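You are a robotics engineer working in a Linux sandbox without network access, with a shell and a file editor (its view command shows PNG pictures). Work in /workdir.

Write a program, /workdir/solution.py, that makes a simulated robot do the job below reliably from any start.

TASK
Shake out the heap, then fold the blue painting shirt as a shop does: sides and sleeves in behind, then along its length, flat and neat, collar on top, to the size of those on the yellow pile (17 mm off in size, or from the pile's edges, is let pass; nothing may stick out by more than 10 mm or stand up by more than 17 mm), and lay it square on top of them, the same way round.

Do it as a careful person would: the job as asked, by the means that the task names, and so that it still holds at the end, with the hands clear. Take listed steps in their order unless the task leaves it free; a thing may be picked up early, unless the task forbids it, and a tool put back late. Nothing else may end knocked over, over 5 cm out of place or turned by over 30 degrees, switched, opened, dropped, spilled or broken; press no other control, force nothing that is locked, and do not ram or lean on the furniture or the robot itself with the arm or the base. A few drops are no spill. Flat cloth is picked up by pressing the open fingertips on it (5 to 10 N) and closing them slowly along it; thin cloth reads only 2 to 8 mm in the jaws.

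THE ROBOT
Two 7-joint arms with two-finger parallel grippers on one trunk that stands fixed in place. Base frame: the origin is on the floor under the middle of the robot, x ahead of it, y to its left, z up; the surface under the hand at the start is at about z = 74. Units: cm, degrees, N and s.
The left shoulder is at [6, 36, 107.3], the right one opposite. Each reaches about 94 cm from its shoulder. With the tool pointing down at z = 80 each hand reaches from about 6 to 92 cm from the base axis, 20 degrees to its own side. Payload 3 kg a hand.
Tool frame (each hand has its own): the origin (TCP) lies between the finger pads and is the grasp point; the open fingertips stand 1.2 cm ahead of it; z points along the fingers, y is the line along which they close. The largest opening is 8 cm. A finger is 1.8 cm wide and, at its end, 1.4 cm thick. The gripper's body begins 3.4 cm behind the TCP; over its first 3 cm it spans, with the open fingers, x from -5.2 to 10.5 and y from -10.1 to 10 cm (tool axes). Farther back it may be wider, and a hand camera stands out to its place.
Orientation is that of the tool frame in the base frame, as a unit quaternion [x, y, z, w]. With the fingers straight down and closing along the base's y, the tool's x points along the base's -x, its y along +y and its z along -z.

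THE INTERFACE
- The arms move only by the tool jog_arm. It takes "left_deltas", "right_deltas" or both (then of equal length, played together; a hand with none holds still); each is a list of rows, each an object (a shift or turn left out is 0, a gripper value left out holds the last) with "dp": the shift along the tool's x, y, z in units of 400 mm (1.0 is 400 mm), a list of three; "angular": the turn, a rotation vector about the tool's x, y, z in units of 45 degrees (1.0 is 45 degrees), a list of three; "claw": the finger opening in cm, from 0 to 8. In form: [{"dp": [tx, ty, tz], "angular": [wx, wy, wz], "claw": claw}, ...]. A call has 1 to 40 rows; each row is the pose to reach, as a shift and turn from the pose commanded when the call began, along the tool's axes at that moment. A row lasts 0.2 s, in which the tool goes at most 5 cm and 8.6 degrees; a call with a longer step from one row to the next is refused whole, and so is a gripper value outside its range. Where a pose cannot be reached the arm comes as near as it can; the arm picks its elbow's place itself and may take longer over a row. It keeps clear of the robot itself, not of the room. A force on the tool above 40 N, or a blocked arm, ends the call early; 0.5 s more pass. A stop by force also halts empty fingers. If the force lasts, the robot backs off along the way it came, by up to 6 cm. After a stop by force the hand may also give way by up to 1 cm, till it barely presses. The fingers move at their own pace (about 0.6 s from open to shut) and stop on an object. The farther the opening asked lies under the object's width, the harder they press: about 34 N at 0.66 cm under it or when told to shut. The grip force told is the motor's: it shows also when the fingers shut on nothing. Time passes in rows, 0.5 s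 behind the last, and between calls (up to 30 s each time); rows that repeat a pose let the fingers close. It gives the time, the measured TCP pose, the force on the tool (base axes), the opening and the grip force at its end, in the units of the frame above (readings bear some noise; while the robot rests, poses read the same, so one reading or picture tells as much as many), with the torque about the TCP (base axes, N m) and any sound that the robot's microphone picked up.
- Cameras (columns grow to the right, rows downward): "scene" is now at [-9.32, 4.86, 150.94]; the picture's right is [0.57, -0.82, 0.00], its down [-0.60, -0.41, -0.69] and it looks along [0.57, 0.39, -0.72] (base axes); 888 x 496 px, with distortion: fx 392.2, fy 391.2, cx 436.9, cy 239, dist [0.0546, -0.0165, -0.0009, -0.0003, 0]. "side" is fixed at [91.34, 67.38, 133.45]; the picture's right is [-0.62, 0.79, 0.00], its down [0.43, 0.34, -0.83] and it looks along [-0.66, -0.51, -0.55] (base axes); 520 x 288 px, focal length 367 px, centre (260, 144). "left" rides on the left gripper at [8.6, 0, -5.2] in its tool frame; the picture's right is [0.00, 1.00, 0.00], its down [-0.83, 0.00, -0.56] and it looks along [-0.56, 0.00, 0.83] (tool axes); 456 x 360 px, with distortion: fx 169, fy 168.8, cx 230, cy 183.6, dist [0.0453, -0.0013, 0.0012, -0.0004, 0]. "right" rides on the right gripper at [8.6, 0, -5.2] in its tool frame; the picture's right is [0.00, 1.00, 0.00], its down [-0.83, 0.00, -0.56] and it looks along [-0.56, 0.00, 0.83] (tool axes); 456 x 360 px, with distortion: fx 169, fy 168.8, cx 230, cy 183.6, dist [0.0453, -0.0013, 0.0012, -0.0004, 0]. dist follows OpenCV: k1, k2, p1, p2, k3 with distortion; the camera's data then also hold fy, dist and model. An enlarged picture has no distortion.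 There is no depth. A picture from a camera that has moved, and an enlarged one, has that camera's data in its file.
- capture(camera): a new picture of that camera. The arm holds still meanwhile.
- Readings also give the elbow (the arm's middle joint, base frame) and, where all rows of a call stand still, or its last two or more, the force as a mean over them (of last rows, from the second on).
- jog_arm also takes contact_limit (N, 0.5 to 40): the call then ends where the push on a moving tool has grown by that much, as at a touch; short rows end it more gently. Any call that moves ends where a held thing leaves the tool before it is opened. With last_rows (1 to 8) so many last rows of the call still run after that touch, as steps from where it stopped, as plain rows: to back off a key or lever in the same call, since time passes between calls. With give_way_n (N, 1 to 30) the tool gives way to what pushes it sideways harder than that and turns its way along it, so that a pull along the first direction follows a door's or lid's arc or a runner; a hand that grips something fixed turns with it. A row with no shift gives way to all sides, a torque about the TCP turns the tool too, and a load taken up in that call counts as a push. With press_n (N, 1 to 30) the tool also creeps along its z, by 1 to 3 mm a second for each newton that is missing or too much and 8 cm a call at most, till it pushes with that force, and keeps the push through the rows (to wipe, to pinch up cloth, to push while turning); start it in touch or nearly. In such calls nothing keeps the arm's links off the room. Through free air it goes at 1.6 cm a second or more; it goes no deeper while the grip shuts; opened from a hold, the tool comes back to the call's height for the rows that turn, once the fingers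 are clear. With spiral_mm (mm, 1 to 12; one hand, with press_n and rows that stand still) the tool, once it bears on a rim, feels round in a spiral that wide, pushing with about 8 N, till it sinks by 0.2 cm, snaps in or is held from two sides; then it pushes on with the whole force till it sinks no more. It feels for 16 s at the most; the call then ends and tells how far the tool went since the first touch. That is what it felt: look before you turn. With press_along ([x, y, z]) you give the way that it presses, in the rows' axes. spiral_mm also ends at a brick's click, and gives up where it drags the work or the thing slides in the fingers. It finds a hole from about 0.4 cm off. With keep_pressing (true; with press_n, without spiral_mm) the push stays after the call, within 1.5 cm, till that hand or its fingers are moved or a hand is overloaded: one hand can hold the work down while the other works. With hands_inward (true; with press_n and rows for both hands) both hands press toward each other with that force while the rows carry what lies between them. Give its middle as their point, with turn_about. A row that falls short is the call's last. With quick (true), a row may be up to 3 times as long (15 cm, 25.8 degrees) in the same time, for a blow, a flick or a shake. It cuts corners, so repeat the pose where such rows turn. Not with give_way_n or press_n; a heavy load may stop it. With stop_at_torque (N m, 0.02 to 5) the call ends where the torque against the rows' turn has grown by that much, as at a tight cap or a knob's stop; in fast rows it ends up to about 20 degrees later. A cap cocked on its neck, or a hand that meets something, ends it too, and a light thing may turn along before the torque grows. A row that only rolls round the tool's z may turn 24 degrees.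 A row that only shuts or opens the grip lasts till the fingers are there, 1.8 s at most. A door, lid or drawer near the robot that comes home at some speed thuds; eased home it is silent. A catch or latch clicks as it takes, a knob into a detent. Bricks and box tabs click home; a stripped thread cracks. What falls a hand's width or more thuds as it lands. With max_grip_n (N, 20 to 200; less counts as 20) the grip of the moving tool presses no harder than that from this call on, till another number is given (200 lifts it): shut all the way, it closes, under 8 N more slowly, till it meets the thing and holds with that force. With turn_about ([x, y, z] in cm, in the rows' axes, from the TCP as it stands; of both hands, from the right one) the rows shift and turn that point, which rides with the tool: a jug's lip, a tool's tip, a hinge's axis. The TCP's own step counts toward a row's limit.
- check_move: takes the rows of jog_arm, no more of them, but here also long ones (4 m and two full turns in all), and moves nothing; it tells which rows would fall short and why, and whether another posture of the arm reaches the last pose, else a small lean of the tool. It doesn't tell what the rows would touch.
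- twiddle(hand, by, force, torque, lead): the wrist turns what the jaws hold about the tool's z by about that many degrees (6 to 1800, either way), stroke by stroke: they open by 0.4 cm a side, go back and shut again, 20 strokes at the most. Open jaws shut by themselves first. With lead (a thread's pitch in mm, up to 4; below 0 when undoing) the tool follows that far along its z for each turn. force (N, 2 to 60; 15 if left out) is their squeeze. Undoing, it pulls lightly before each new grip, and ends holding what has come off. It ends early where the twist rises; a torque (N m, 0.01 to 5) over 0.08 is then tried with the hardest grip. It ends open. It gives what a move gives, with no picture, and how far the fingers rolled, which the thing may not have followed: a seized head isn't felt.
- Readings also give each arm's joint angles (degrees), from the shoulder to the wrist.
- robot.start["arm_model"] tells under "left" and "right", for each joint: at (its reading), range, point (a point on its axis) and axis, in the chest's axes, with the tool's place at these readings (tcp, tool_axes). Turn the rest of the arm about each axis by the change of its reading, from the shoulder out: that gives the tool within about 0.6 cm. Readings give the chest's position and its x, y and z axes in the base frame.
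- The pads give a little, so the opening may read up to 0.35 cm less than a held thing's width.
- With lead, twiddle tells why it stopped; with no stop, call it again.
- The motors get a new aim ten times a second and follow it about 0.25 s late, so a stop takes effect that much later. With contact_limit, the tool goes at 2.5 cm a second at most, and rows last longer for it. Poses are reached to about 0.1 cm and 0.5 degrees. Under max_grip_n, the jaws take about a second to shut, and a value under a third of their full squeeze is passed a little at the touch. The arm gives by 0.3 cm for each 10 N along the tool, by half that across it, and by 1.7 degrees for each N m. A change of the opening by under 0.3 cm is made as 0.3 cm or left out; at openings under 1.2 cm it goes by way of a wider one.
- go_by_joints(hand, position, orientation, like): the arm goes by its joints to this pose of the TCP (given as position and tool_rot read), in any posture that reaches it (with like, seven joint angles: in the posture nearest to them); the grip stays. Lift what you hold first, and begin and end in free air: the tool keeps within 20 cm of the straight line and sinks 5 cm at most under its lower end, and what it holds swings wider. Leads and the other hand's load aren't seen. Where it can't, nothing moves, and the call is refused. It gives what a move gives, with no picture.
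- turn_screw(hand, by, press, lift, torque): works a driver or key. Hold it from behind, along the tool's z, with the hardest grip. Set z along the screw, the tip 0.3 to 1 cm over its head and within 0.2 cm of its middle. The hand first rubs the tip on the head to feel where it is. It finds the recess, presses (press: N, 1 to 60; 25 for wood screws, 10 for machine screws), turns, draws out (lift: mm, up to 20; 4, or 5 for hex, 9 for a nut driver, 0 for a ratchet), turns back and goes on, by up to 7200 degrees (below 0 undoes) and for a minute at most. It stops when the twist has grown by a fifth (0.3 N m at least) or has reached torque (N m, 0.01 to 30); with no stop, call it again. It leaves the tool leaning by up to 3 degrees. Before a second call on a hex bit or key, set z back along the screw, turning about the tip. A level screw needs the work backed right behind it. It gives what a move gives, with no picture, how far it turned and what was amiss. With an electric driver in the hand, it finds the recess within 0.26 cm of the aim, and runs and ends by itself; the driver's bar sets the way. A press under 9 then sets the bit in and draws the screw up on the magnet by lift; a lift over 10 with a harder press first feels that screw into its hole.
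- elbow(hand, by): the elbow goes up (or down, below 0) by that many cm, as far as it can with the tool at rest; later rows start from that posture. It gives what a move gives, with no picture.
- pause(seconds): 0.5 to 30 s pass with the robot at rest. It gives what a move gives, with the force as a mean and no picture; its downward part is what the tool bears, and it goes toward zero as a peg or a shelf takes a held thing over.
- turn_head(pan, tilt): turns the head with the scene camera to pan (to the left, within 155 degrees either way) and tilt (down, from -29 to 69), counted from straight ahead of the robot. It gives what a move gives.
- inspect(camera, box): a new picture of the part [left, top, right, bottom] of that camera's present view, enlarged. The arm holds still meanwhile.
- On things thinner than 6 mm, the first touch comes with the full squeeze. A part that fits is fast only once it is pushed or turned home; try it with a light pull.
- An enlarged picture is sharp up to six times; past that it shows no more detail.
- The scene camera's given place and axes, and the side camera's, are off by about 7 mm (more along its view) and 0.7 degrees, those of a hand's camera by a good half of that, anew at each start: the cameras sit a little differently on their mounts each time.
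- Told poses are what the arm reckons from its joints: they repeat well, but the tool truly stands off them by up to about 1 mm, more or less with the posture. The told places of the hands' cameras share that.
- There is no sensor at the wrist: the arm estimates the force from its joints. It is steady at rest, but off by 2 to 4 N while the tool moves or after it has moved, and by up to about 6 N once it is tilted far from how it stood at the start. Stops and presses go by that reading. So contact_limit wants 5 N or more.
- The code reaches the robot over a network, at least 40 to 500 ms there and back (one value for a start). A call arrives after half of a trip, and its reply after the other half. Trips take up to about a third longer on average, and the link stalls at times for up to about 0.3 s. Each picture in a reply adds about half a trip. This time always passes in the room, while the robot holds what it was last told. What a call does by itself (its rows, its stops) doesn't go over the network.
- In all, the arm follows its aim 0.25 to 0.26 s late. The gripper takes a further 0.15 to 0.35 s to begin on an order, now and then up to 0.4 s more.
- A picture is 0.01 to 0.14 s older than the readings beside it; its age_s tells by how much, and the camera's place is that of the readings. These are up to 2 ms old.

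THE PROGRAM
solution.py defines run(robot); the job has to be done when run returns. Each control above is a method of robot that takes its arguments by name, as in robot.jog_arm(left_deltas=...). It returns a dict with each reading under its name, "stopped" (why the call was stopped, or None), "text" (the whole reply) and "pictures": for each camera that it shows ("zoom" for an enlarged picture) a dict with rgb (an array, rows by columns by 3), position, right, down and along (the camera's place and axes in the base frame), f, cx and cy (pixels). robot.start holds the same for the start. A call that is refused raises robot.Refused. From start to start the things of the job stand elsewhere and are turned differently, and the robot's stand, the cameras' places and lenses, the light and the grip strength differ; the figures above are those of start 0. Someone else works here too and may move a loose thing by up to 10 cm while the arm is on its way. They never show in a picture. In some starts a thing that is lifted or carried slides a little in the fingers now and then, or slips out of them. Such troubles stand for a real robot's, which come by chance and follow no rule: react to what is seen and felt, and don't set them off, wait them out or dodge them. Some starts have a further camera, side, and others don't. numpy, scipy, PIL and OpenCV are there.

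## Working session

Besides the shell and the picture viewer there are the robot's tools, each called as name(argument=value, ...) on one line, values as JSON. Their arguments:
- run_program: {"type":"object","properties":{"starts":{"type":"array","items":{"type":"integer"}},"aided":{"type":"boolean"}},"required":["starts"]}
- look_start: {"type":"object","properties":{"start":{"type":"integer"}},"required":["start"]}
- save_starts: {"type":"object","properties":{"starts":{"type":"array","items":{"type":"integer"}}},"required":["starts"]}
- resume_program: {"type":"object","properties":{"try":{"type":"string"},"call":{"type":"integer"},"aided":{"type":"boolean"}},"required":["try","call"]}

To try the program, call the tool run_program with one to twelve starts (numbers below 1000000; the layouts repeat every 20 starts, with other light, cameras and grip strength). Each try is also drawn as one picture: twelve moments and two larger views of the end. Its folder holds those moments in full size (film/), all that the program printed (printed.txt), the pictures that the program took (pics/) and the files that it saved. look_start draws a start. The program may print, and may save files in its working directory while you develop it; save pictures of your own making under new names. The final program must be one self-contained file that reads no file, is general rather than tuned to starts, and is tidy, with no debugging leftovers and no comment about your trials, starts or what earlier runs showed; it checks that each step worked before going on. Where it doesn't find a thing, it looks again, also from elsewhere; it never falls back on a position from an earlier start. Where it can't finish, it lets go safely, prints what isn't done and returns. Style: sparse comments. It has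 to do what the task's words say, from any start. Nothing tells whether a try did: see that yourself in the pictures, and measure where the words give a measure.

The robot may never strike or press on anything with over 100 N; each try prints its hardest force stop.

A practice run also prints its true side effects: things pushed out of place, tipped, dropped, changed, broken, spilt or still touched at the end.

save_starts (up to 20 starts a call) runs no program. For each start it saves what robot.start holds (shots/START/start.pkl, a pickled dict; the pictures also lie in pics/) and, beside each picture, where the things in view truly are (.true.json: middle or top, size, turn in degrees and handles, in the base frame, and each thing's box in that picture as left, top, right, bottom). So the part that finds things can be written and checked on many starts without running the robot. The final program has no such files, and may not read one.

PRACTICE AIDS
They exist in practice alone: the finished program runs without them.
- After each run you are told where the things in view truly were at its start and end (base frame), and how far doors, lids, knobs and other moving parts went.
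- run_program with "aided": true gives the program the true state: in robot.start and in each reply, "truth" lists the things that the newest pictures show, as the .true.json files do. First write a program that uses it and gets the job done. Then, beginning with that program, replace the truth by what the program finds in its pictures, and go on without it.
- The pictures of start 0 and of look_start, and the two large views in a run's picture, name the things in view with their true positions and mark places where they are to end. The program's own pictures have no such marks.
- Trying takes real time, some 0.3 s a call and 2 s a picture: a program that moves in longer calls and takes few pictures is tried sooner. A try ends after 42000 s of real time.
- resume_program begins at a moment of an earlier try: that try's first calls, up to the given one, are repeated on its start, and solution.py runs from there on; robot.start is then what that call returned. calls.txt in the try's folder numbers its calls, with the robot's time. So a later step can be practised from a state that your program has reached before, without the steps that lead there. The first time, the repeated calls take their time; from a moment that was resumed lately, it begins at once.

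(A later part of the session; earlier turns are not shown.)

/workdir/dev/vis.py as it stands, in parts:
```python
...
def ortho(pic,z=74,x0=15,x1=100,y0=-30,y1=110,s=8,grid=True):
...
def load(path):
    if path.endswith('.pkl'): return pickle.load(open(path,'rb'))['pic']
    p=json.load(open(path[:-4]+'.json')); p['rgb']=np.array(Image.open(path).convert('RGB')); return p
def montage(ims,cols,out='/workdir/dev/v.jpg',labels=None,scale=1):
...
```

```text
   truth {'name': 'blue painting shirt', 'centre': [45.1, 45.9, 76.1], 'corners': [[36.5, 41.4, 75.6], [58.4, 39.3, 75.1], [62.0, 46.4, 74.8], [36.6, 53.1, 76.5]], 'top_z': 80.8, 'own_corners': [[40.4, 41.5, 76.0], [43.3, 45.7, 77.8], [61.4, 45.1, 74.1], [41.3, 42.4, 74.1]], 'lies_open': 0.23, 'neck': [53.5, 45.7, 77.1]}
   truth {'name': 'blue painting shirt', 'centre': [45.1, 45.9, 76.1], 'corners': [[36.5, 41.4, 75.6], [58.4, 39.3, 75.1], [62.0, 46.4, 74.8], [36.6, 53.1, 76.5]], 'top_z': 80.8, 'own_corners': [[40.4, 41.5, 76.0], [43.3, 45.7, 77.8], [61.4, 45.1, 74.1], [41.3, 42.4, 74.1]], 'lies_open': 0.23, 'neck': [53.5, 45.7, 77.1]}

start 9: the program ran to its end; ended at 65 s after 39 calls; force stops 0; side effects: none; picture: runs/003_start9/film.png
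truly, at the start (base frame, cm): blue painting shirt middle [56.6, 37.8, 77.0], its own corners (two of the hem, then the upper outer ends) [[63.7, 38.6, 74.2], [58.2, 37.9, 74.1], [53.0, 47.9, 74.1], [62.6, 30.2, 74.1]], the middle of its top edge [48.0, 40.4, 74.4], 20% lying open; folded yellow painting shirt middle [68.7, 7.2, 77.1], turned -106.0 degrees
truly, at the end (base frame, cm): blue painting shirt middle [46.8, 33.1, 75.1], its own corners (two of the hem, then the upper outer ends) [[57.4, 38.7, 74.7], [37.8, 53.1, 74.2], [63.4, 44.4, 74.2], [39.3, 12.7, 75.8]], the middle of its top edge [55.2, 20.3, 74.3], 53% lying open; orange paint pan middle [54.0, -19.5, 74.7], turned -89.0 degrees; beige paint pan middle [54.0, -24.7, 74.7], turned -87.0 degrees; blue paint pan middle [54.0, -29.9, 74.7], turned -94.0 degrees; teal paint pan middle [60.5, -19.5, 74.7], turned -86.0 degrees; pink paint pan middle [60.5, -24.7, 74.7], turned -93.0 degrees
ners': [[44.8, 25.3, 74.6], [39.1, 43.5, 74.1], [42.5, 39.9, 74.1], [41.8, 15.9, 99.2]], 'lies_open': 0.21, 'neck': [46.9, 20.2, 79.1]}
[go] t=48.7 real=2231 stop=None l:[ 50.   49.9 117.8] F[-1.7, -0.5, 0.5] w0.36 r:[ 50.1  12.  118. ] F[-1.1, -0.8, 1.1] w0.49
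   truth {'name': 'blue painting shirt', 'centre': [50.2, 30.7, 104.8], 'corners': [[47.3, 49.2, 113.3], [48.1, 10.7, 115.6], [49.7, 10.1, 117.1], [53.5, 51.0, 116.3]], 'top_z': 119.6, 'own_corners': [[52.8, 34.9, 96.3], [50.5, 50.1, 116.5], [49.4, 41.6, 84.9], [49.9, 10.8, 117.2]], 'lies_open': 0.23, 'neck': [54.3, 20.5, 97.8]}
[shake] t=51.2 real=2357 stop=None l:[ 50.   49.8 117.8] F[-1.0, 0.9, 0.5] w0.36 r:[ 50.  12. 118.] F[-0.9, -0.1, 1.5] w0.49
[go] t=53.3 real=2466 stop=None l:[ 65.9  52.2 112.1] F[-1.7, 0.1, 0.4] w0.36 r:[ 66.   14.  112.1] F[-1.9, 1.3, 1.4] w0.48
   truth {'name': 'blue painting shirt', 'centre': [66.6, 32.8, 98.9], 'corners': [[63.7, 51.7, 108.5], [64.5, 12.6, 109.5], [65.6, 12.1, 111.2], [69.4, 53.4, 110.5]], 'top_z': 113.8, 'own_corners': [[69.3, 37.0, 90.5], [66.4, 52.4, 110.8], [67.2, 43.8, 79.2], [65.8, 12.8, 111.3]], 'lies_open': 0.24, 'neck': [71.4, 22.6, 92.1]}
[go] t=57.8 real=2714 stop=None l:[38.2 54.  76.9] F[-1.8, 0.9, 1.2] w0.36 r:[38.2 15.9 76.8] F[0.4, -0.1, 2.2] w0.49
[go] t=60.9 real=2809 stop=None l:[38.2 54.2 88.8] F[0.1, 1.1, 0.5] w7.95 r:[38.3 16.1 88.8] F[-0.4, -0.9, 0.2] w8.0
[go] t=64.2 real=2818 stop=None l:[ 61.9  41.9 120.1] F[-0.8, 0.9, 0.6] w7.95 r:[ 35.1 -15.  110. ] F[-0.4, 0.1, -0.6] w8.0
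   truth {'name': 'blue painting shirt', 'centre': [46.8, 33.1, 75.1], 'corners': [[36.8, 52.7, 74.2], [36.3, 13.3, 75.9], [59.7, 23.3, 74.2], [63.4, 45.7, 74.9]], 'top_z': 78.5, 'own_corners': [[57.4, 38.7, 74.7], [37.8, 53.1, 74.2], [63.4, 44.4, 74.2], [39.3, 12.7, 75.8]], 'lies_open': 0.53, 'neck': [55.2, 20.3, 74.3]}
   truth {'name': 'blue painting shirt', 'centre': [46.8, 33.1, 75.1], 'corners': [[36.8, 52.7, 74.2], [36.3, 13.3, 75.9], [59.7, 23.3, 74.2], [63.4, 45.7, 74.9]], 'top_z': 78.5, 'own_corners': [[57.4, 38.7, 74.7], [37.8, 53.1, 74.2], [63.4, 44.4, 74.2], [39.3, 12.7, 75.8]], 'lies_open': 0.53, 'neck': [55.2, 20.3, 74.3]}
   truth {'name': 'blue painting shirt', 'centre': [46.8, 33.1, 75.1], 'corners': [[36.8, 52.7, 74.2], [36.3, 13.3, 75.9], [59.7, 23.3, 74.2], [63.4, 45.7, 74.9]], 'top_z': 78.5, 'own_corners': [[57.4, 38.7, 74.7], [37.8, 53.1, 74.2], [63.4, 44.4, 74.2], [39.3, 12.7, 75.8]], 'lies_open': 0.53, 'neck': [55.2, 20.3, 74.3]}

start 10: the program ran to its end; ended at 69 s after 39 calls; force stops 0; side effects: none; picture: runs/003_start10/film.png
truly, at the start (base frame, cm): blue painting shirt middle [58.4, 40.3, 77.0], its own corners (two of the hem, then the upper outer ends) [[51.3, 39.5, 74.2], [56.8, 40.1, 74.1], [62.0, 30.1, 74.1], [52.4, 47.8, 74.1]], the middle of its top edge [67.0, 37.6, 74.4], 20% lying open; folded yellow painting shirt middle [62.6, 5.8, 77.1], turned -85.0 degrees; folded yellow painting shirt middle [63.8, 6.5, 75.0], turned -88.0 degrees; orange paint pan middle [54.0, -19.5, 74.7], turned -89.0 degrees; teal paint pan middle [60.5, -19.5, 74.7], turned -86.0 degrees; beige paint pan middle [54.0, -24.7, 74.7], turned -87.0 degrees; brown paint pan middle [67.0, -19.5, 74.7], turned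 -92.0 degrees
truly, at the end (base frame, cm): blue painting shirt middle [46.1, 45.6, 76.4], its own corners (two of the hem, then the upper outer ends) [[46.1, 43.8, 74.2], [44.7, 44.0, 75.0], [55.1, 41.7, 77.0], [57.6, 49.3, 74.3]], the middle of its top edge [53.3, 39.9, 75.5], 24% lying open; orange paint pan middle [54.0, -19.5, 74.7], turned -89.0 degrees; beige paint pan middle [54.0, -24.7, 74.7], turned -87.0 degrees; blue paint pan middle [54.0, -29.9, 74.7], turned -94.0 degrees; teal paint pan middle [60.5, -19.5, 74.7], turned -86.0 degrees; pink paint pan middle [60.5, -24.7, 74.7], turned -93.0 degrees
_corners': [[40.6, 44.0, 76.3], [45.4, 50.6, 76.8], [51.9, 44.6, 75.2], [40.3, 38.0, 75.7]], 'lies_open': 0.23, 'neck': [56.0, 44.1, 74.2]}
[go] t=53.0 real=2303 stop=None l:[ 49.9  44.9 117.6] F[0.2, -0.2, -2.4] w0.66 r:[ 50.  12. 118.] F[1.6, 0.1, -0.9] w0.0
   truth {'name': 'blue painting shirt', 'centre': [48.4, 42.0, 106.8], 'corners': [[40.6, 42.3, 98.3], [50.2, 33.5, 110.0], [56.1, 39.4, 102.4], [48.5, 52.0, 102.2]], 'top_z': 120.2, 'own_corners': [[41.3, 42.2, 97.6], [46.0, 41.1, 105.5], [54.4, 38.5, 101.9], [47.0, 45.8, 86.9]], 'lies_open': 0.11, 'neck': [51.4, 38.2, 99.0]}
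[shake] t=55.5 real=2450 stop=None l:[ 49.9  44.9 117.6] F[0.7, 0.0, -0.5] w0.66 r:[ 50.   12.  118.1] F[1.3, -0.9, -0.2] w0.0
[go] t=57.6 real=2565 stop=None l:[ 65.9  47.  112.1] F[0.1, -1.5, -0.3] w0.66 r:[ 66.   14.1 111.9] F[1.2, -1.3, -0.6] w0.0
   truth {'name': 'blue painting shirt', 'centre': [65.0, 44.5, 100.7], 'corners': [[57.5, 44.0, 91.8], [66.1, 35.5, 104.3], [72.0, 43.5, 95.6], [66.1, 54.2, 96.9]], 'top_z': 114.6, 'own_corners': [[58.3, 44.1, 91.1], [62.5, 43.8, 99.3], [70.9, 42.6, 95.3], [65.0, 49.8, 81.4]], 'lies_open': 0.11, 'neck': [66.3, 39.4, 92.4]}
[go] t=61.3 real=2778 stop=None l:[38.1 48.9 77. ] F[0.5, -1.5, 0.9] w0.66 r:[38.1 15.9 77. ] F[0.6, -0.7, -1.0] w0.0
[go] t=64.2 real=2896 stop=None l:[38.2 49.  88.8] F[-1.4, -0.9, -0.1] w8.0 r:[38.2 16.  89. ] F[-1.1, -0.6, -2.0] w8.0
[go] t=68.3 real=2907 stop=None l:[ 61.8  42.  120.1] F[0.1, -1.2, 1.7] w8.0 r:[ 35.  -15.1 110. ] F[-0.4, -1.5, -0.5] w8.0
   truth {'name': 'blue painting shirt', 'centre': [46.1, 45.6, 76.4], 'corners': [[35.2, 49.4, 75.0], [38.2, 39.2, 76.2], [55.5, 37.7, 74.3], [56.7, 53.0, 74.5]], 'top_z': 82.1, 'own_corners': [[46.1, 43.8, 74.2], [44.7, 44.0, 75.0], [55.1, 41.7, 77.0], [57.6, 49.3, 74.3]], 'lies_open': 0.24, 'neck': [53.3, 39.9, 75.5]}
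   truth {'name': 'blue painting shirt', 'centre': [46.1, 45.6, 76.4], 'corners': [[35.2, 49.4, 75.0], [38.2, 39.2, 76.2], [55.5, 37.7, 74.3], [56.7, 53.0, 74.5]], 'top_z': 82.1, 'own_corners': [[46.1, 43.8, 74.2], [44.7, 44.0, 75.0], [55.1, 41.7, 77.0], [57.6, 49.3, 74.3]], 'lies_open': 0.24, 'neck': [53.3, 39.9, 75.5]}
   truth {'name': 'blue painting shirt', 'centre': [46.1, 45.6, 76.4], 'corners': [[35.2, 49.4, 75.0], [38.2, 39.2, 76.2], [55.5, 37.7, 74.3], [56.7, 53.0, 74.5]], 'top_z': 82.1, 'own_corners': [[46.1, 43.8, 74.2], [44.7, 44.0, 75.0], [55.1, 41.7, 77.0], [57.6, 49.3, 74.3]], 'lies_open': 0.24, 'neck': [53.3, 39.9, 75.5]}

start 11: the program ran to its end; ended at 70 s after 39 calls; force stops 0; side effects: none; picture: runs/003_start11/film.png
truly, at the start (base frame, cm): blue painting shirt middle [56.6, 37.7, 77.0], its own corners (two of the hem, then the upper outer ends) [[63.7, 38.5, 74.2], [58.2, 37.9, 74.1], [53.0, 47.9, 74.1], [62.6, 30.2, 74.1]], the middle of its top edge [48.0, 40.4, 74.4], 20% lying open; folded yellow painting shirt middle [64.4, 0.3, 77.1], turned -87.0 degrees; folded yellow painting shirt middle [65.6, 0.9, 75.0], turned -89.0 degrees; orange paint pan middle [54.0, -19.5, 74.7], turned -89.0 degrees
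truly, at the end (base frame, cm): blue painting shirt middle [43.2, 32.1, 75.0], its own corners (two of the hem, then the upper outer ends) [[51.5, 47.9, 74.2], [39.5, 55.0, 75.0], [58.6, 29.7, 74.1], [46.6, 16.4, 76.1]], the middle of its top edge [42.4, 13.6, 74.6], 48% lying open; orange paint pan middle [54.0, -19.5, 74.7], turned -89.0 degrees; beige paint pan middle [54.0, -24.7, 74.7], turned -87.0 degrees; blue paint pan middle [54.0, -29.9, 74.7], turned -94.0 degrees; teal paint pan middle [60.5, -19.5, 74.7], turned -86.0 degrees; pink paint pan middle [60.5, -24.7, 74.7], turned -93.0 degrees
.0, 25.6, 74.1], [37.5, 31.1, 74.1], [45.0, 19.4, 74.1], [47.8, 20.1, 92.3]], 'lies_open': 0.15, 'neck': [37.9, 13.7, 87.7]}
[go] t=55.2 real=2451 stop=None l:[ 50.   47.4 117.8] F[-2.0, -2.2, -1.0] w0.42 r:[ 50.   12.1 118.1] F[-2.2, -2.4, 1.0] w0.51
   truth {'name': 'blue painting shirt', 'centre': [50.4, 28.4, 109.7], 'corners': [[45.3, 52.2, 110.1], [47.6, 9.3, 111.5], [55.4, 13.7, 112.8], [52.7, 48.6, 114.2]], 'top_z': 120.6, 'own_corners': [[53.0, 43.2, 103.2], [46.3, 51.9, 110.1], [50.4, 26.4, 89.3], [55.4, 13.7, 112.8]], 'lies_open': 0.2, 'neck': [46.9, 10.3, 107.6]}
[shake] t=58.0 real=2597 stop=None l:[ 50.1  47.5 117.8] F[0.0, -1.9, 0.4] w0.42 r:[ 50.   12.1 118. ] F[-1.9, -1.7, -0.9] w0.51
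[go] t=59.5 real=2673 stop=None l:[ 66.1  49.3 112.1] F[-2.3, -1.9, -0.7] w0.42 r:[ 66.   14.1 112. ] F[-2.6, -2.0, 1.5] w0.48
   truth {'name': 'blue painting shirt', 'centre': [66.8, 30.3, 103.7], 'corners': [[60.5, 53.9, 104.2], [64.2, 11.3, 105.3], [71.5, 14.9, 107.3], [68.5, 50.5, 108.2]], 'top_z': 114.9, 'own_corners': [[68.4, 44.9, 96.9], [61.4, 53.6, 104.2], [67.8, 28.6, 82.8], [71.5, 14.9, 107.3]], 'lies_open': 0.2, 'neck': [63.4, 12.4, 101.3]}
[go] t=63.5 real=2856 stop=None l:[38.  51.4 77. ] F[-0.6, -1.9, 0.5] w0.42 r:[38.1 16.  77. ] F[-0.5, 0.9, 0.3] w0.51
[go] t=66.1 real=2940 stop=None l:[38.  51.4 88.9] F[-0.2, 0.7, -2.3] w8.0 r:[38. 16. 89.] F[-0.3, -3.0, -0.9] w8.0
[go] t=69.3 real=2949 stop=None l:[ 61.9  42.  120. ] F[-1.1, -0.8, -1.5] w8.0 r:[ 34.8 -14.9 110. ] F[-2.4, -1.1, -0.6] w8.0
   truth {'name': 'blue painting shirt', 'centre': [43.2, 32.1, 75.0], 'corners': [[32.5, 52.2, 74.9], [36.0, 11.5, 74.8], [54.8, 22.2, 74.5], [52.4, 48.2, 74.7]], 'top_z': 78.9, 'own_corners': [[51.5, 47.9, 74.2], [39.5, 55.0, 75.0], [58.6, 29.7, 74.1], [46.6, 16.4, 76.1]], 'lies_open': 0.48, 'neck': [42.4, 13.6, 74.6]}
   truth {'name': 'blue painting shirt', 'centre': [43.2, 32.1, 75.0], 'corners': [[32.5, 52.2, 74.9], [36.0, 11.5, 74.8], [54.8, 22.2, 74.5], [52.4, 48.2, 74.7]], 'top_z': 78.9, 'own_corners': [[51.5, 47.9, 74.2], [39.5, 55.0, 75.0], [58.6, 29.7, 74.1], [46.6, 16.4, 76.1]], 'lies_open': 0.48, 'neck': [42.4, 13.6, 74.6]}
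   truth {'name': 'blue painting shirt', 'centre': [43.2, 32.1, 75.0], 'corners': [[32.5, 52.2, 74.9], [36.0, 11.5, 74.8], [54.8, 22.2, 74.5], [52.4, 48.2, 74.7]], 'top_z': 78.9, 'own_corners': [[51.5, 47.9, 74.2], [39.5, 55.0, 75.0], [58.6, 29.7, 74.1], [46.6, 16.4, 76.1]], 'lies_open': 0.48, 'neck': [42.4, 13.6, 74.6]}
```

```bash
cd /workdir/runs; ls; for d in 0*; do echo $d $(grep -a '^\[' $d/printed.txt | tail -1 | cut -c1-40); done
```

```text
002_start0
003_start0
003_start1
003_start10
003_start11
003_start2
003_start3
003_start4
003_start5
003_start6
003_start7
003_start8
003_start9
002_start0 [go] t=28.0 real=401 stop=None l:[ 48.
003_start0 [go] t=70.5 real=3460 stop=None l:[ 62.
003_start1 [go] t=60.1 real=3373 stop=None l:[ 62.
003_start10 [go] t=68.3 real=2907 stop=None l:[ 61.8
003_start11 [go] t=69.3 real=2949 stop=None l:[ 61.9
003_start2 [go] t=62.0 real=3339 stop=None l:[ 62.1
003_start3 [go] t=79.4 real=3255 stop=None l:[ 62.
003_start4 [go] t=70.5 real=3471 stop=None l:[ 62.
003_start5 [go] t=70.2 real=2955 stop=None l:[ 62.1
003_start6 [go] t=67.1 real=3577 stop=None l:[ 62.
003_start7 [go] t=63.9 real=2717 stop=None l:[ 62.1
003_start8 [go] t=60.5 real=2852 stop=None l:[ 62.
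003_start9 [go] t=64.2 real=2818 stop=None l:[ 61.9
```

```bash
cd /workdir/dev; python3 -c "
from vis import *
ims=[];lab=[]
for k in (0,1,2,3,4,5,7,9):
    d=f'../runs/003_start{k}/'
    ims+= [load(d+'s1s.pkl')['rgb'][:360,250:650],load(d+'t1.pkl')['rgb'],load(d+'g1.pkl')['rgb'],load(d+'s2s.pkl')['rgb'][:360,250:650]]; lab+=[k]*4
montage(ims,4,labels=lab,scale=.7)"; grep -a -v truth ../runs/003_start0/printed.txt | cut -c1-150 | head -24; for k in 1 2 3 4 5 6 7 8 9 10 11; do grep -a -E "^(hang|tip|\[pinch shut)" ../runs/003_start$k/printed.txt | head -4| cut -c1-140; done
```

```text
start 0
[go] t=2.5 real=46 stop=None l:[56.  39.1 77.6] F[-0.8, -1.7, 1.7] w8.0 r:[ 35. -15. 110.] F[-1.3, 1.1, 0.4] w8.0
[go] t=5.7 real=374 stop=None l:[55.9 39.2 77.6] F[-0.7, -1.7, 1.6] w1.26 r:[ 35. -15. 110.] F[-1.3, 1.0, 0.3] w8.0
[go] t=9.2 real=735 stop=None l:[ 48.1  27.8 134.9] F[-1.6, -1.5, -0.8] w1.26 r:[ 35.  -14.9 110. ] F[-0.1, 1.2, -0.3] w8.0
[shake] t=11.7 real=920 stop=None l:[ 48.1  27.8 135. ] F[-0.6, -0.2, -0.8] w1.26 r:[ 35. -15. 110.] F[-0.1, 1.2, -1.4] w8.0
hang 114.09642401979318 20.863575980206832
[go] t=16.4 real=1304 stop=None l:[47.9 23.9 98.8] F[0.6, -0.6, 1.2] w1.26 r:[ 35. -15. 110.] F[-0.2, 0.7, 0.5] w8.0
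[go] t=19.6 real=1603 stop=None l:[49.8 50.  78.1] F[-0.3, -0.9, 3.2] w1.26 r:[ 42.  18. 100.] F[-0.2, 0.5, -0.5] w8.0
tip [19.29096946 15.99444159] [-0.42971863  0.90296284]
[pinch down] t=23.2 real=1864 stop=None l:[49.8 50.1 78.1] F[-0.4, -0.8, 2.0] w1.26 r:[18.2 18.2 76. ] F[0.4, 0.9, -0.1] w8.0
[pinch press] t=24.3 real=1941 stop=None l:[49.8 50.  78.1] F[-0.4, -0.8, 2.0] w1.26 r:[18.2 18.2 75.6] F[0.3, 0.2, 0.0] w8.0
[pinch shut] t=26.0 real=2058 stop=None l:[49.8 50.  78.1] F[-0.3, -0.7, 1.9] w1.26 r:[18.2 18.1 75.6] F[0.4, 0.2, 0.0] w0.0
[go] t=28.5 real=2244 stop=None l:[49.9 55.2 90. ] F[-0.7, -3.0, -0.2] w7.96 r:[18.3 18.1 75.6] F[0.1, 0.7, 0.0] w0.0
[go] t=33.3 real=2295 stop=None l:[ 49.8  72.  112. ] F[-0.9, -0.6, 0.7] w7.96 r:[ 42.1  32.  141.9] F[-0.1, 2.9, -3.6] w0.0
[shake] t=35.6 real=2304 stop=None l:[ 49.8  72.  112. ] F[0.1, -0.6, -0.3] w7.96 r:[ 42.2  32.  142. ] F[-0.1, 1.2, -3.7] w0.0
hang 76.92020006816603 65.05979993183396 41.730721843998616
[go] t=38.2 real=2315 stop=None l:[ 49.8  72.  112. ] F[1.0, -0.6, -0.1] w7.96 r:[ 41.9  42.1 141. ] F[0.0, 1.7, -3.6] w0.0
[go] t=41.1 real=2324 stop=None l:[42.  50.  99.9] F[-0.4, 0.2, 1.2] w7.96 r:[ 41.9  16.9 120.1] F[0.9, 1.1, -1.3] w0.0
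tip [44.27295122 55.16289833] [ 0.10340128 -0.99463972]
[pinch down] t=45.1 real=2380 stop=None l:[44.7 52.7 76.3] F[-1.3, -1.1, 4.7] w7.94 r:[ 41.9  16.9 120.1] F[1.0, 1.5, -2.4] w0.0
[pinch press] t=46.6 real=2492 stop=None l:[44.7 52.8 76.2] F[-1.5, -0.9, 6.6] w7.94 r:[ 41.9  16.9 120.1] F[0.2, 1.6, -2.0] w0.0
[pinch shut] t=51.3 real=2839 stop=None l:[44.7 52.7 76.2] F[1.9, 0.3, 6.8] w0.99 r:[ 41.9  16.9 120.1] F[0.3, 2.2, -1.7] w0.0
[go] t=54.7 real=3019 stop=None l:[ 50.3  70.1 117.7] F[-0.6, -0.3, -0.7] w0.97 r:[ 50.  12. 118.] F[-0.9, 1.1, -2.0] w0.0
[shake] t=57.3 real=3133 stop=None l:[ 50.2  70.  117.7] F[-0.6, -0.5, -0.9] w0.97 r:[ 50.  12. 118.] F[-1.4, 1.7, -2.3] w0.0
hang 111.97938438564859 22.9406156143514
tip [47.20215032 30.22587336] [-0.18466595  0.98280135]
[pinch shut] t=22.7 real=2068 stop=None l:[49.9 50.  78.1] F[-0.3, -0.8, 2.0] w1.5 r:[44.8 25.9 88.3] F[2.1, -1.4, 0.8] w0.0
hang 76.80891860903066 65.28108139096935 43.67276255196945
hang 118.06149163483812 16.878508365161878
tip [52.78805669 31.54436224] [0.2321865  0.97267128]
[pinch shut] t=24.8 real=1933 stop=None l:[50.  50.  78.1] F[-2.1, -0.5, 0.8] w1.21 r:[51.2 30.9 84.3] F[2.6, -1.1, 1.6] w0.0
hang 78.80233996721024 2.737660032789762 -1.0355642349306429
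hang 112.46729400775067 22.592705992249336
tip [51.71351999 31.3364777 ] [0.01615732 0.99986946]
[pinch shut] t=31.2 real=1864 stop=None l:[49.9 50.  78.1] F[-0.4, -0.4, 2.3] w0.63 r:[46.4 24.6 91.1] F[0.0, -0.7, 2.3] w0.0
hang 77.81807039970843 64.23192960029158 46.37341112348828
hang 106.4239000716952 28.656099928304812
tip [49.31916458 29.12006605] [0.05390381 0.99854613]
[pinch shut] t=28.6 real=1689 stop=None l:[50.  50.  82.7] F[0.9, 2.2, -1.3] w0.81 r:[49.3 31.4 76.3] F[-0.5, -2.0, 0.8] w0.78
hang 65.6391590509236 14.210840949076399 24.232757992645556
hang 88.14231043814696 46.827689561853035
tip [43.90701528 29.00536748] [0.45004292 0.89300693]
[pinch shut] t=28.2 real=1078 stop=None l:[ 50.   49.9 100.8] F[1.1, 1.8, 1.2] w0.25 r:[44.6 30.6 75.5] F[-1.1, 0.2, 6.7] w0.57
hang 100.07679216834578 41.423207831654224 93.82496755600783
hang 117.15329952313621 17.816700476863787
tip [20.13358486 15.19959089] [-0.40192538  0.91567243]
[pinch shut] t=25.4 real=2339 stop=None l:[50.  50.1 78.1] F[0.4, -1.1, 3.7] w1.5 r:[19.1 17.5 75.4] F[0.1, -0.2, 2.2] w0.0
hang 84.55311435038207 57.446885649617926 45.233319304684265
hang 103.91319919554866 31.03680080445133
tip [44.82368485 30.52292328] [0.27491855 0.96146752]
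[pinch shut] t=23.8 real=1566 stop=None l:[50.1 50.1 85.2] F[-0.9, 0.2, 0.3] w0.9 r:[44.5 29.  85.3] F[0.1, -1.4, 1.2] w0.0
hang 71.60816399716317 70.39183600283683 33.21623140250163
hang 110.14301902368416 24.85698097631584
tip [51.21079748 30.4492848 ] [-0.00917344  0.99995792]
[pinch shut] t=25.6 real=1463 stop=None l:[50.1 50.  78.9] F[-1.6, 0.9, 1.7] w0.71 r:[50.2 31.4 83.2] F[-0.7, 1.1, 1.2] w0.0
hang 70.06849886490049 10.331501135099515 9.915244863414198
hang 97.78969906667179 37.290300933328226
tip [47.10847947 26.47497631] [-0.1213046   0.99261533]
[pinch shut] t=24.6 real=1181 stop=None l:[50.  50.1 91.4] F[-0.9, 0.2, 0.4] w0.45 r:[47.  28.3 75.8] F[-0.9, 0.9, 6.6] w0.49
hang 96.49892112590967 45.11107887409034 94.85358524011318
hang 102.70945470179241 32.30054529820758
tip [42.10859619 37.58256005] [0.27062622 0.9626845 ]
[pinch shut] t=21.9 real=1650 stop=None l:[50.  49.8 86.2] F[0.0, -2.1, -0.7] w0.94 r:[42.4 30.3 88.5] F[-1.0, -0.9, -0.4] w0.0
hang 74.75618137679143 32.09381862320856 28.46378275558821
hang 100.20157075545849 34.76842924454151
tip [52.33494005 24.69281792] [-0.13549861  0.99077754]
[pinch shut] t=27.8 real=1179 stop=None l:[50.  49.9 88.8] F[-0.5, -1.5, -1.9] w0.22 r:[52.2 26.3 75.6] F[-1.7, -0.4, 6.7] w0.61
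hang 99.31022509547762 42.37977490452238 102.05680996322602
```

View /workdir/dev/v.jpg

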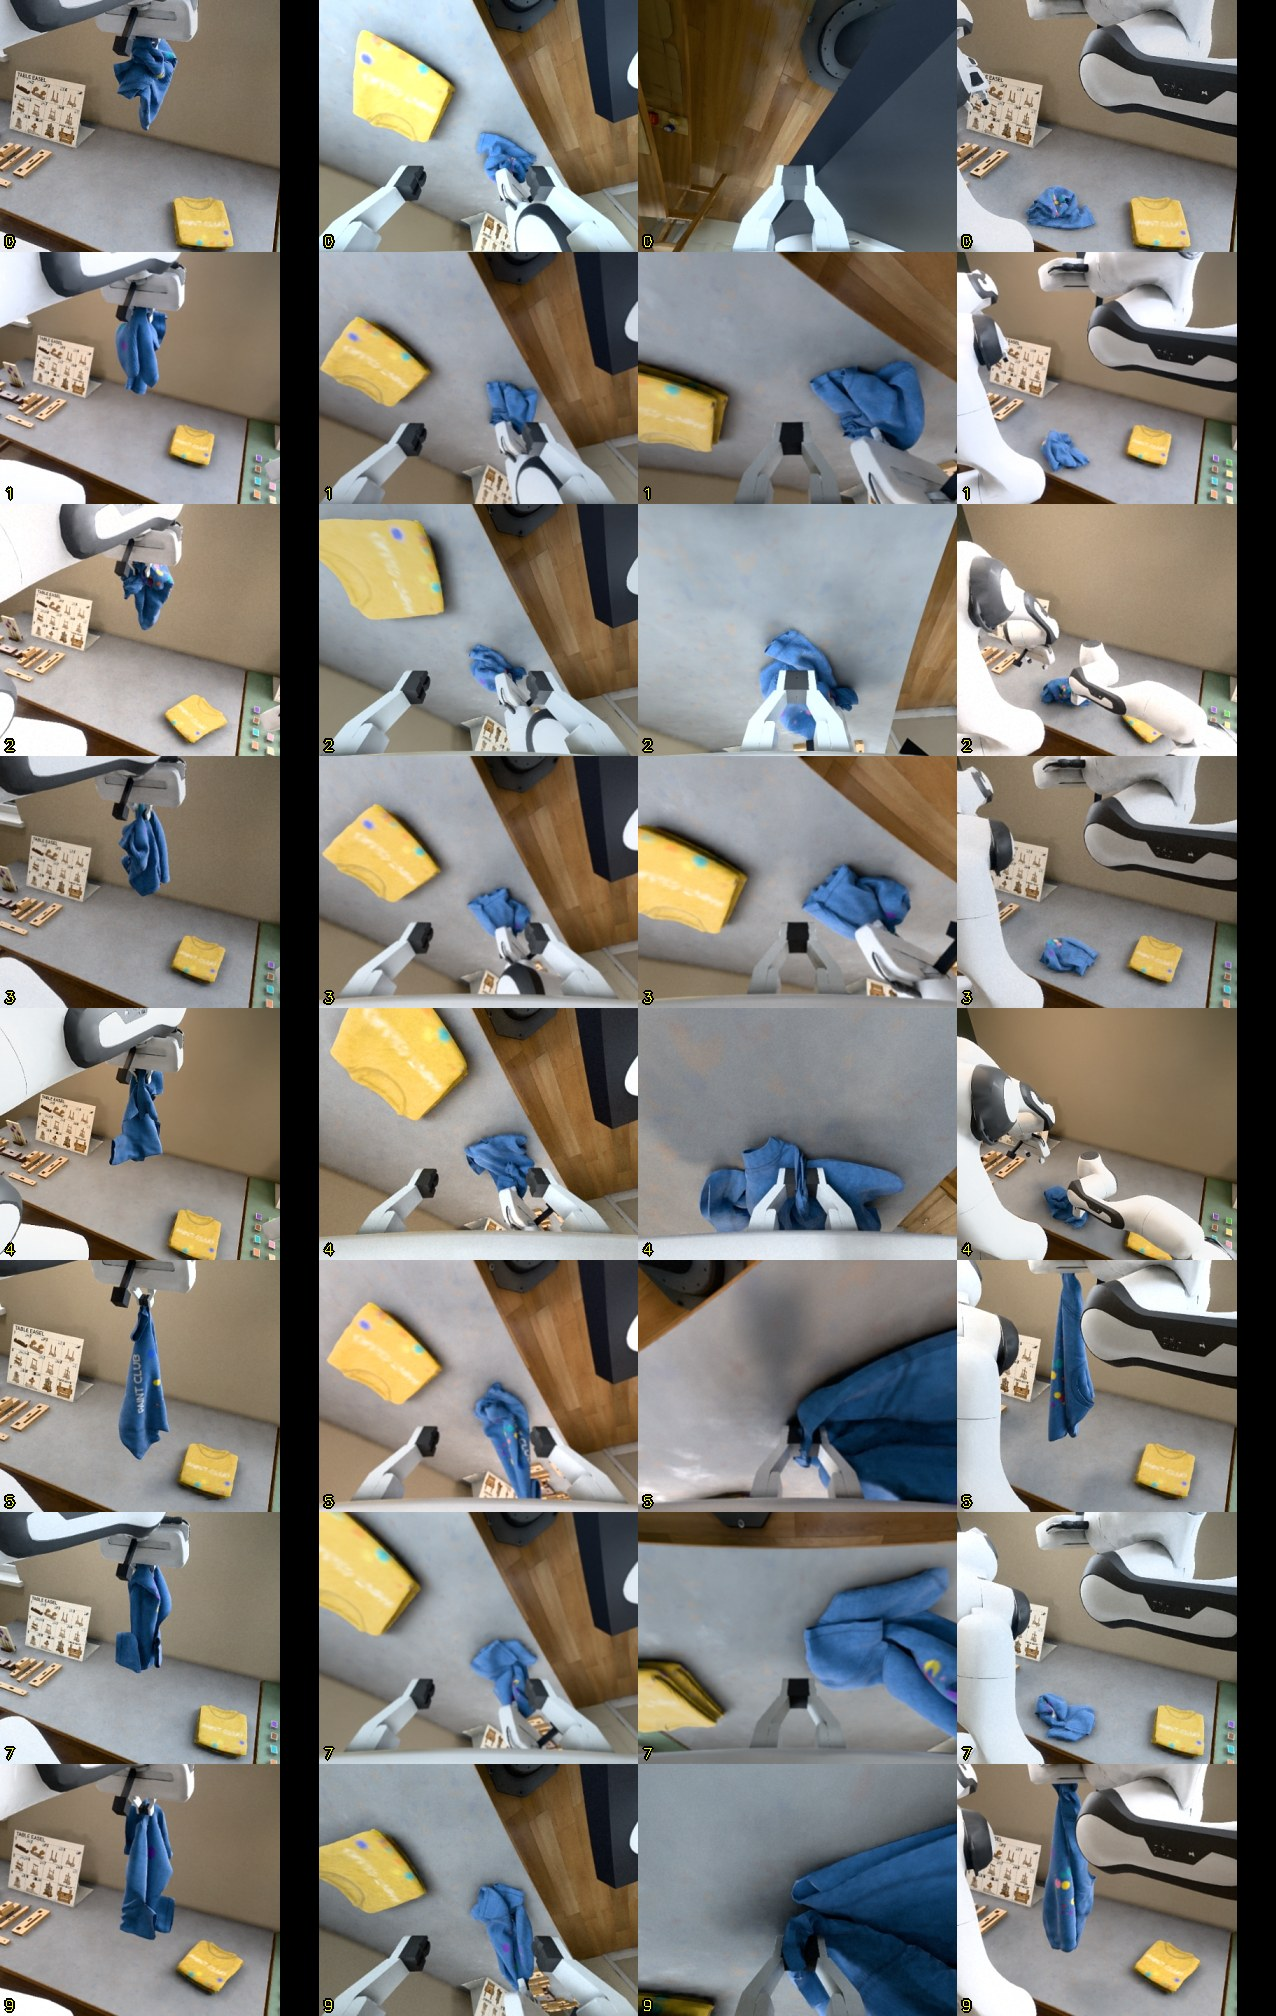

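```bash
cd /workdir/dev; python3 -c "
from vis import *
ims=[];lab=[]
for k in (5,9,11):
    d=f'../runs/003_start{k}/'
    ims+= [load(d+'s2l.pkl')['rgb'],load(d+'t2.pkl')['rgb'],load(d+'g2.pkl')['rgb'],load(d+'s3s.pkl')['rgb'][:400,200:656],ortho(load(d+'t3z.pkl'),x0=28,x1=72,y0=5,y1=62)]; lab+=[k]*5
montage(ims,5,labels=lab,scale=.85)"; grep -a -h -o "stop=[^N].* l:" ../runs/003_start*/printed.txt | cut -c1-260 | sort | uniq -c | sort -rn | head -12;  grep -a -v truth ../runs/003_start5/printed.txt | cut -c1-150 | head -24; grep -a "pinch down" ../runs/003_start{1,2,3,7,8,10}/printed.txt | cut -c1-330
```

```text
start 5
[go] t=2.7 real=47 stop=None l:[50.2 42.4 77.5] F[0.2, 1.2, 3.0] w8.0 r:[ 35. -15. 110.] F[-2.0, 0.8, 0.6] w8.0
[go] t=5.8 real=275 stop=None l:[50.1 42.4 77.5] F[2.9, 1.4, -0.1] w0.25 r:[ 35. -15. 110.] F[-2.1, 0.5, 0.7] w8.0
[go] t=9.5 real=488 stop=None l:[ 47.8  28.  135. ] F[0.7, 2.4, 0.1] w0.25 r:[ 35. -15. 110.] F[-2.0, -0.2, -2.0] w8.0
[shake] t=13.4 real=652 stop=None l:[ 47.9  28.1 135. ] F[1.0, 3.3, 0.3] w0.25 r:[ 35. -15. 110.] F[-3.0, 1.1, 0.4] w8.0
hang 88.14231043814696 46.827689561853035
[go] t=16.7 real=749 stop=None l:[ 48.   23.9 124.9] F[1.8, 3.2, 0.4] w0.25 r:[ 35. -15. 110.] F[-3.0, 0.4, -0.2] w8.0
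[go] t=20.5 real=861 stop=None l:[ 50.   49.9 100.8] F[1.3, 3.5, 0.4] w0.25 r:[ 41.9  18.  100. ] F[-0.4, 0.6, -0.8] w8.0
tip [43.90701528 29.00536748] [0.45004292 0.89300693]
[pinch down] t=24.4 real=951 stop=None l:[ 50.   49.9 100.8] F[1.2, 1.8, 1.4] w0.25 r:[44.6 30.5 76.2] F[-0.2, -0.6, -0.1] w6.0
[pinch press] t=26.0 real=999 stop=None l:[ 50.   49.9 100.8] F[1.2, 1.8, 1.3] w0.25 r:[44.6 30.5 75.6] F[-0.4, -1.4, 6.0] w5.97
[pinch shut] t=28.2 real=1078 stop=None l:[ 50.   49.9 100.8] F[1.1, 1.8, 1.2] w0.25 r:[44.6 30.6 75.5] F[-1.1, 0.2, 6.7] w0.57
[go] t=31.6 real=1245 stop=None l:[ 50.   55.  112.7] F[1.5, 1.8, -0.2] w8.0 r:[44.6 30.6 75.5] F[-1.7, 0.6, 6.5] w0.57
[go] t=36.6 real=1512 stop=None l:[ 50.   72.1 112. ] F[-0.4, 1.4, 0.7] w8.0 r:[ 42.3  32.  141.5] F[-4.4, 1.2, -0.9] w0.53
[shake] t=39.0 real=1616 stop=None l:[ 50.   72.1 112.1] F[-0.6, 0.4, -3.2] w8.0 r:[ 42.3  32.  141.5] F[-3.7, 0.8, -1.3] w0.53
hang 100.07679216834578 41.423207831654224 93.82496755600783
[go] t=41.3 real=1693 stop=None l:[ 50.   72.1 112.1] F[-1.6, -0.5, -3.2] w8.0 r:[ 42.1  35.9 132.5] F[-6.0, -0.4, -0.8] w0.53
[go] t=45.1 real=1836 stop=None l:[41.9 50.  99.9] F[1.1, 0.2, 1.7] w8.0 r:[41.8 16.9 96.5] F[-2.4, -1.3, -0.1] w0.53
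tip [43.38043615 34.47907909] [-0.24588664 -0.96929859]
[pinch down] t=48.4 real=1964 stop=None l:[43.  32.9 76.2] F[1.6, 1.5, 2.2] w6.0 r:[41.9 16.9 96.5] F[-3.1, -0.5, -0.2] w0.53
[pinch press] t=49.9 real=2030 stop=None l:[43.  32.9 76. ] F[0.0, 1.6, 1.8] w6.0 r:[41.9 16.9 96.5] F[-2.9, -0.6, -0.5] w0.53
[pinch shut] t=52.5 real=2191 stop=None l:[43.1 33.  75.9] F[1.1, 1.1, 5.8] w0.75 r:[41.9 16.9 96.5] F[-2.4, -0.7, -1.5] w0.53
[go] t=55.8 real=2425 stop=None l:[ 50.   46.4 117.8] F[1.9, -0.1, -0.5] w0.72 r:[ 50.  12. 118.] F[-3.7, 0.2, -0.2] w0.53
[shake] t=58.6 real=2589 stop=None l:[ 50.1  46.4 117.8] F[0.8, 1.7, -0.2] w0.72 r:[ 50.  12. 118.] F[-4.9, 0.4, -0.6] w0.53
../runs/003_start1/printed.txt:[pinch down] t=19.9 real=1841 stop=None l:[49.9 50.  78.1] F[-0.1, -0.7, 2.1] w1.5 r:[44.8 25.8 89.7] F[1.4, 0.0, -1.1] w6.0
../runs/003_start1/printed.txt:[pinch down] t=39.1 real=2352 stop=None l:[50.  53.5 76.9] F[-5.0, 1.1, 22.8] w5.97 r:[ 42.   17.  120.3] F[2.9, -1.2, -0.2] w0.0
../runs/003_start2/printed.txt:[pinch down] t=21.6 real=1703 stop=None l:[50.  50.  78.1] F[-2.0, -0.5, 0.7] w1.21 r:[51.2 31.  85.6] F[3.1, 0.3, 0.7] w7.99
../runs/003_start2/printed.txt:[pinch down] t=38.9 real=2142 stop=None l:[52.1 53.8 76.2] F[-1.5, 0.7, 2.5] w7.97 r:[41.9 17.  95. ] F[1.9, -1.7, -0.6] w0.0
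../runs/003_start3/printed.txt:[pinch down] t=27.7 real=1707 stop=None l:[49.9 50.  78.1] F[-0.3, -0.4, 2.3] w0.63 r:[46.3 24.7 92. ] F[-0.2, -1.8, -0.1] w6.01
../runs/003_start3/printed.txt:[pinch down] t=51.4 real=2083 stop=None l:[51.4 51.8 76.5] F[0.8, -1.1, 10.5] w5.98 r:[ 41.9  17.1 119.2] F[-0.4, 1.6, -0.6] w0.0
../runs/003_start7/printed.txt:[pinch down] t=21.0 real=1377 stop=None l:[50.1 50.1 85.2] F[-0.9, 0.3, 0.1] w0.9 r:[44.5 29.  86.1] F[0.4, -0.7, 1.2] w6.01
../runs/003_start7/printed.txt:[pinch down] t=40.7 real=1719 stop=None l:[52.2 57.  76.4] F[-1.9, 0.7, 9.2] w5.98 r:[ 41.8  17.  121. ] F[0.9, 0.5, 1.0] w0.0
../runs/003_start8/printed.txt:[pinch down] t=22.4 real=1220 stop=None l:[50.1 50.  78.9] F[-1.3, 0.9, 1.8] w0.71 r:[50.3 31.4 83.9] F[-1.6, -0.4, 1.2] w8.01
../runs/003_start8/printed.txt:[pinch down] t=40.0 real=1692 stop=None l:[48.4 50.6 76.3] F[0.5, 2.5, 4.0] w8.01 r:[42. 17. 95.] F[0.0, 1.6, 0.6] w0.0
../runs/003_start10/printed.txt:[pinch down] t=18.7 real=1395 stop=None l:[50.  49.9 86.2] F[0.1, -2.0, -0.7] w0.94 r:[42.4 30.2 90.1] F[0.4, -0.5, -1.7] w8.0
../runs/003_start10/printed.txt:[pinch down] t=43.2 real=1832 stop=None l:[56.4 56.1 76. ] F[-0.4, -1.4, 0.5] w8.0 r:[41.8 17.1 94.9] F[0.6, -1.0, -1.3] w0.0
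```

View /workdir/dev/v.jpg

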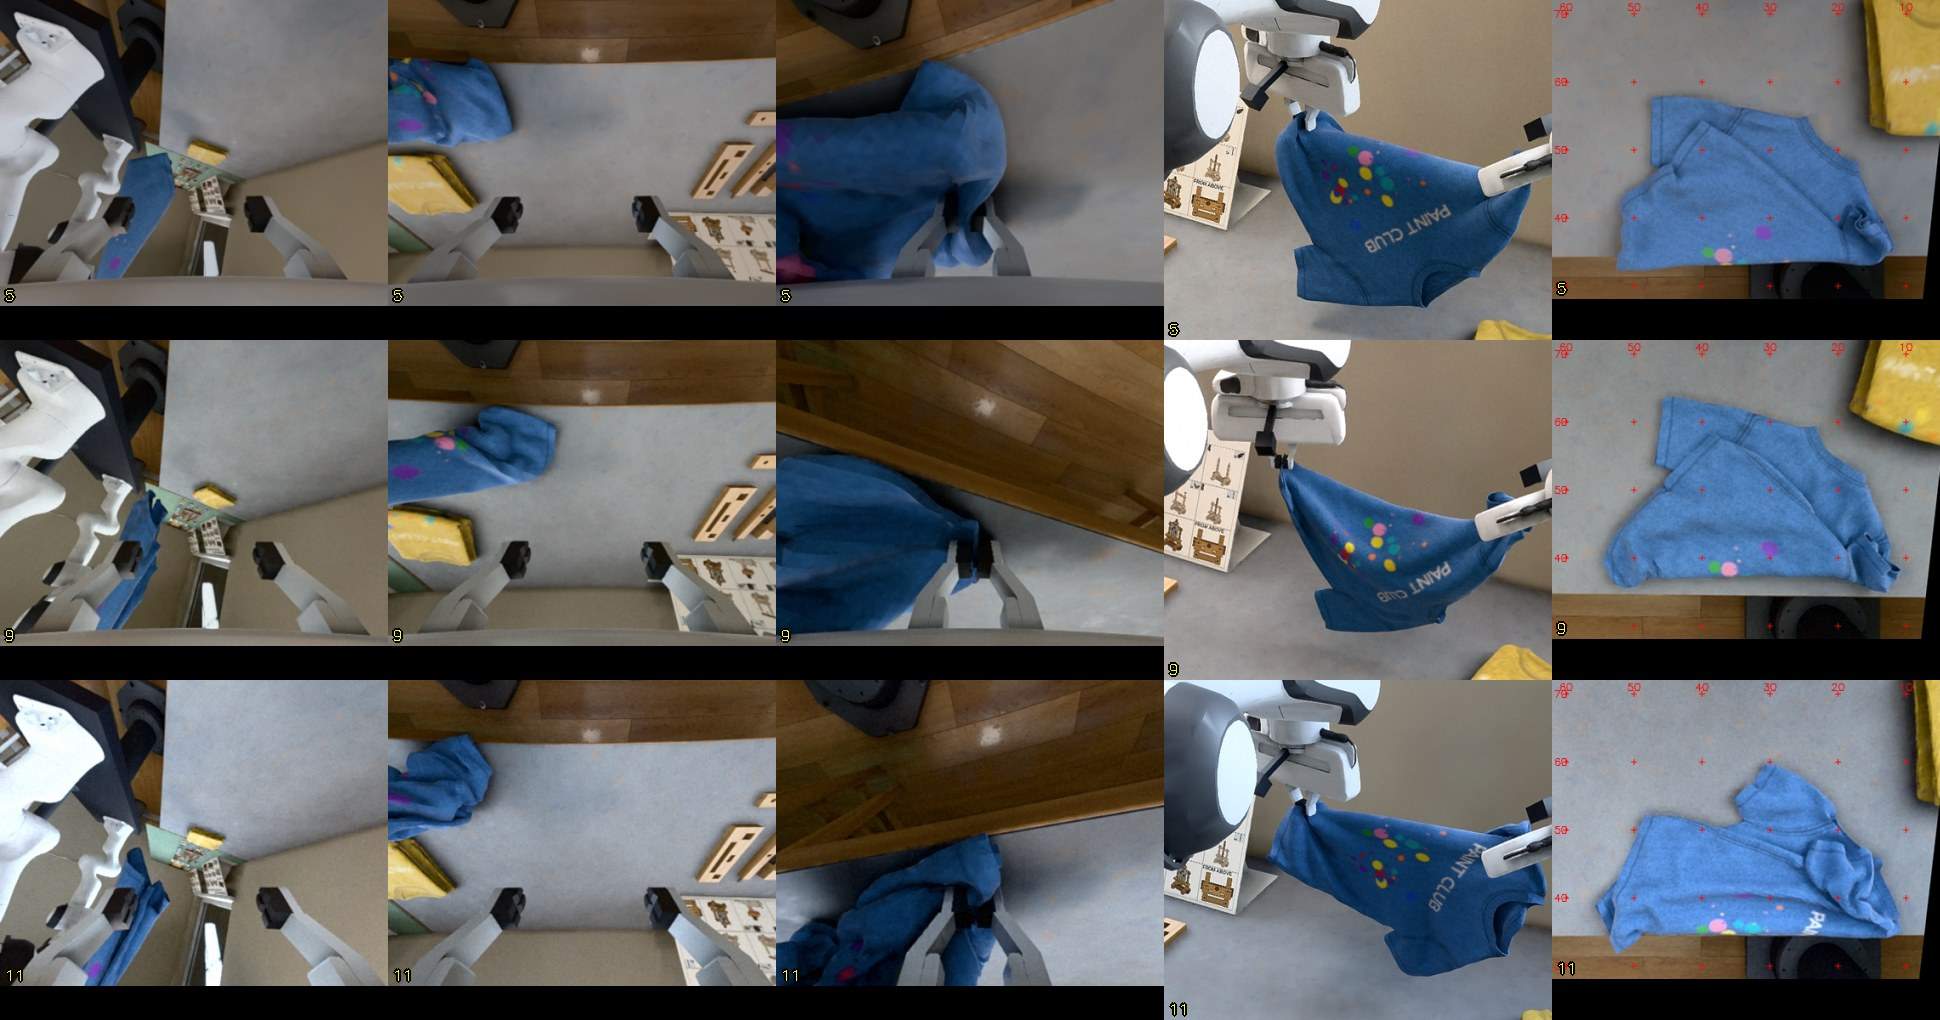

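```bash
cd /workdir/dev; python3 -c "
from vis import *
ims=[];lab=[]
for k in (5,9):
    d=f'../runs/003_start{k}/'
    ims+= [ortho(load(d+'t3z.pkl'),x0=30,x1=68,y0=8,y1=58,s=17),load(d+'s3s.pkl')['rgb']]; lab+=[k]*2
montage(ims,2,labels=lab)
for k in (5,9,11):
  for n in ('s1s','s2s','s3s','t3'):
    p=pickle.load(open(f'../runs/003_start{k}/{n}.pkl','rb'))
    for t in p['truth']:
        if 'blue painting' in t['name']: print(k,n,p['st']['left_position'],p['st']['right_position'],t['own_corners'],t['neck'])
"
```

```text
5 s1s [47.86, 28.1, 134.97] [35.01, -14.99, 110.01] [[52.1, 26.5, 92.1], [45.4, 31.5, 107.8], [46.4, 30.6, 126.7], [44.2, 27.4, 91.5]] [52.4, 30.4, 111.4]
5 s2s [50.0, 72.12, 112.07] [42.28, 31.98, 141.5] [[43.3, 28.9, 112.7], [44.0, 37.5, 95.5], [44.1, 34.7, 96.5], [42.7, 32.8, 140.7]] [41.4, 28.6, 118.1]
5 s3s [66.05, 48.4, 112.04] [65.94, 14.04, 111.91] [[71.2, 39.3, 94.6], [66.9, 48.5, 110.2], [59.5, 46.0, 81.1], [66.4, 14.4, 110.9]] [63.3, 21.6, 89.8]
5 t3 [62.11, 41.91, 120.05] [35.01, -15.12, 109.97] [[54.2, 40.9, 74.6], [38.9, 51.1, 74.6], [57.7, 46.8, 74.1], [38.6, 16.0, 75.7]] [51.0, 22.2, 74.4]
9 s1s [48.26, 28.16, 135.08] [34.95, -14.99, 109.99] [[56.3, 27.0, 120.6], [49.3, 33.9, 123.1], [44.7, 23.3, 101.8], [46.4, 19.5, 104.3]] [55.3, 32.1, 99.6]
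9 s2s [50.02, 71.95, 112.07] [42.04, 32.08, 141.61] [[46.1, 30.9, 112.8], [39.9, 37.6, 96.5], [43.1, 32.4, 97.4], [42.0, 31.2, 140.4]] [49.4, 33.0, 121.5]
9 s3s [65.9, 52.2, 112.14] [65.95, 14.01, 112.1] [[69.3, 37.0, 90.5], [66.4, 52.4, 110.8], [67.2, 43.8, 79.2], [65.8, 12.8, 111.3]] [71.4, 22.6, 92.1]
9 t3 [61.91, 41.93, 120.1] [35.06, -14.99, 110.05] [[57.4, 38.7, 74.7], [37.8, 53.1, 74.2], [63.4, 44.4, 74.2], [39.3, 12.7, 75.8]] [55.2, 20.3, 74.3]
11 s1s [47.88, 27.88, 134.97] [35.02, -15.0, 109.98] [[51.2, 35.4, 116.2], [48.8, 30.7, 119.3], [44.3, 32.0, 105.1], [58.0, 29.6, 102.7]] [43.7, 25.9, 103.6]
11 s2s [49.94, 72.11, 111.98] [42.14, 32.11, 141.69] [[45.3, 37.8, 111.2], [37.7, 34.5, 101.7], [47.1, 30.1, 109.7], [47.8, 34.1, 138.6]] [38.5, 32.0, 131.3]
11 s3s [66.07, 49.3, 112.07] [65.98, 14.09, 112.05] [[68.4, 44.9, 96.9], [61.4, 53.6, 104.2], [67.8, 28.6, 82.8], [71.5, 14.9, 107.3]] [63.4, 12.4, 101.3]
11 t3 [61.92, 42.0, 120.01] [34.79, -14.9, 109.95] [[51.5, 47.9, 74.2], [39.5, 55.0, 75.0], [58.6, 29.7, 74.1], [46.6, 16.4, 76.1]] [42.4, 13.6, 74.6]
```

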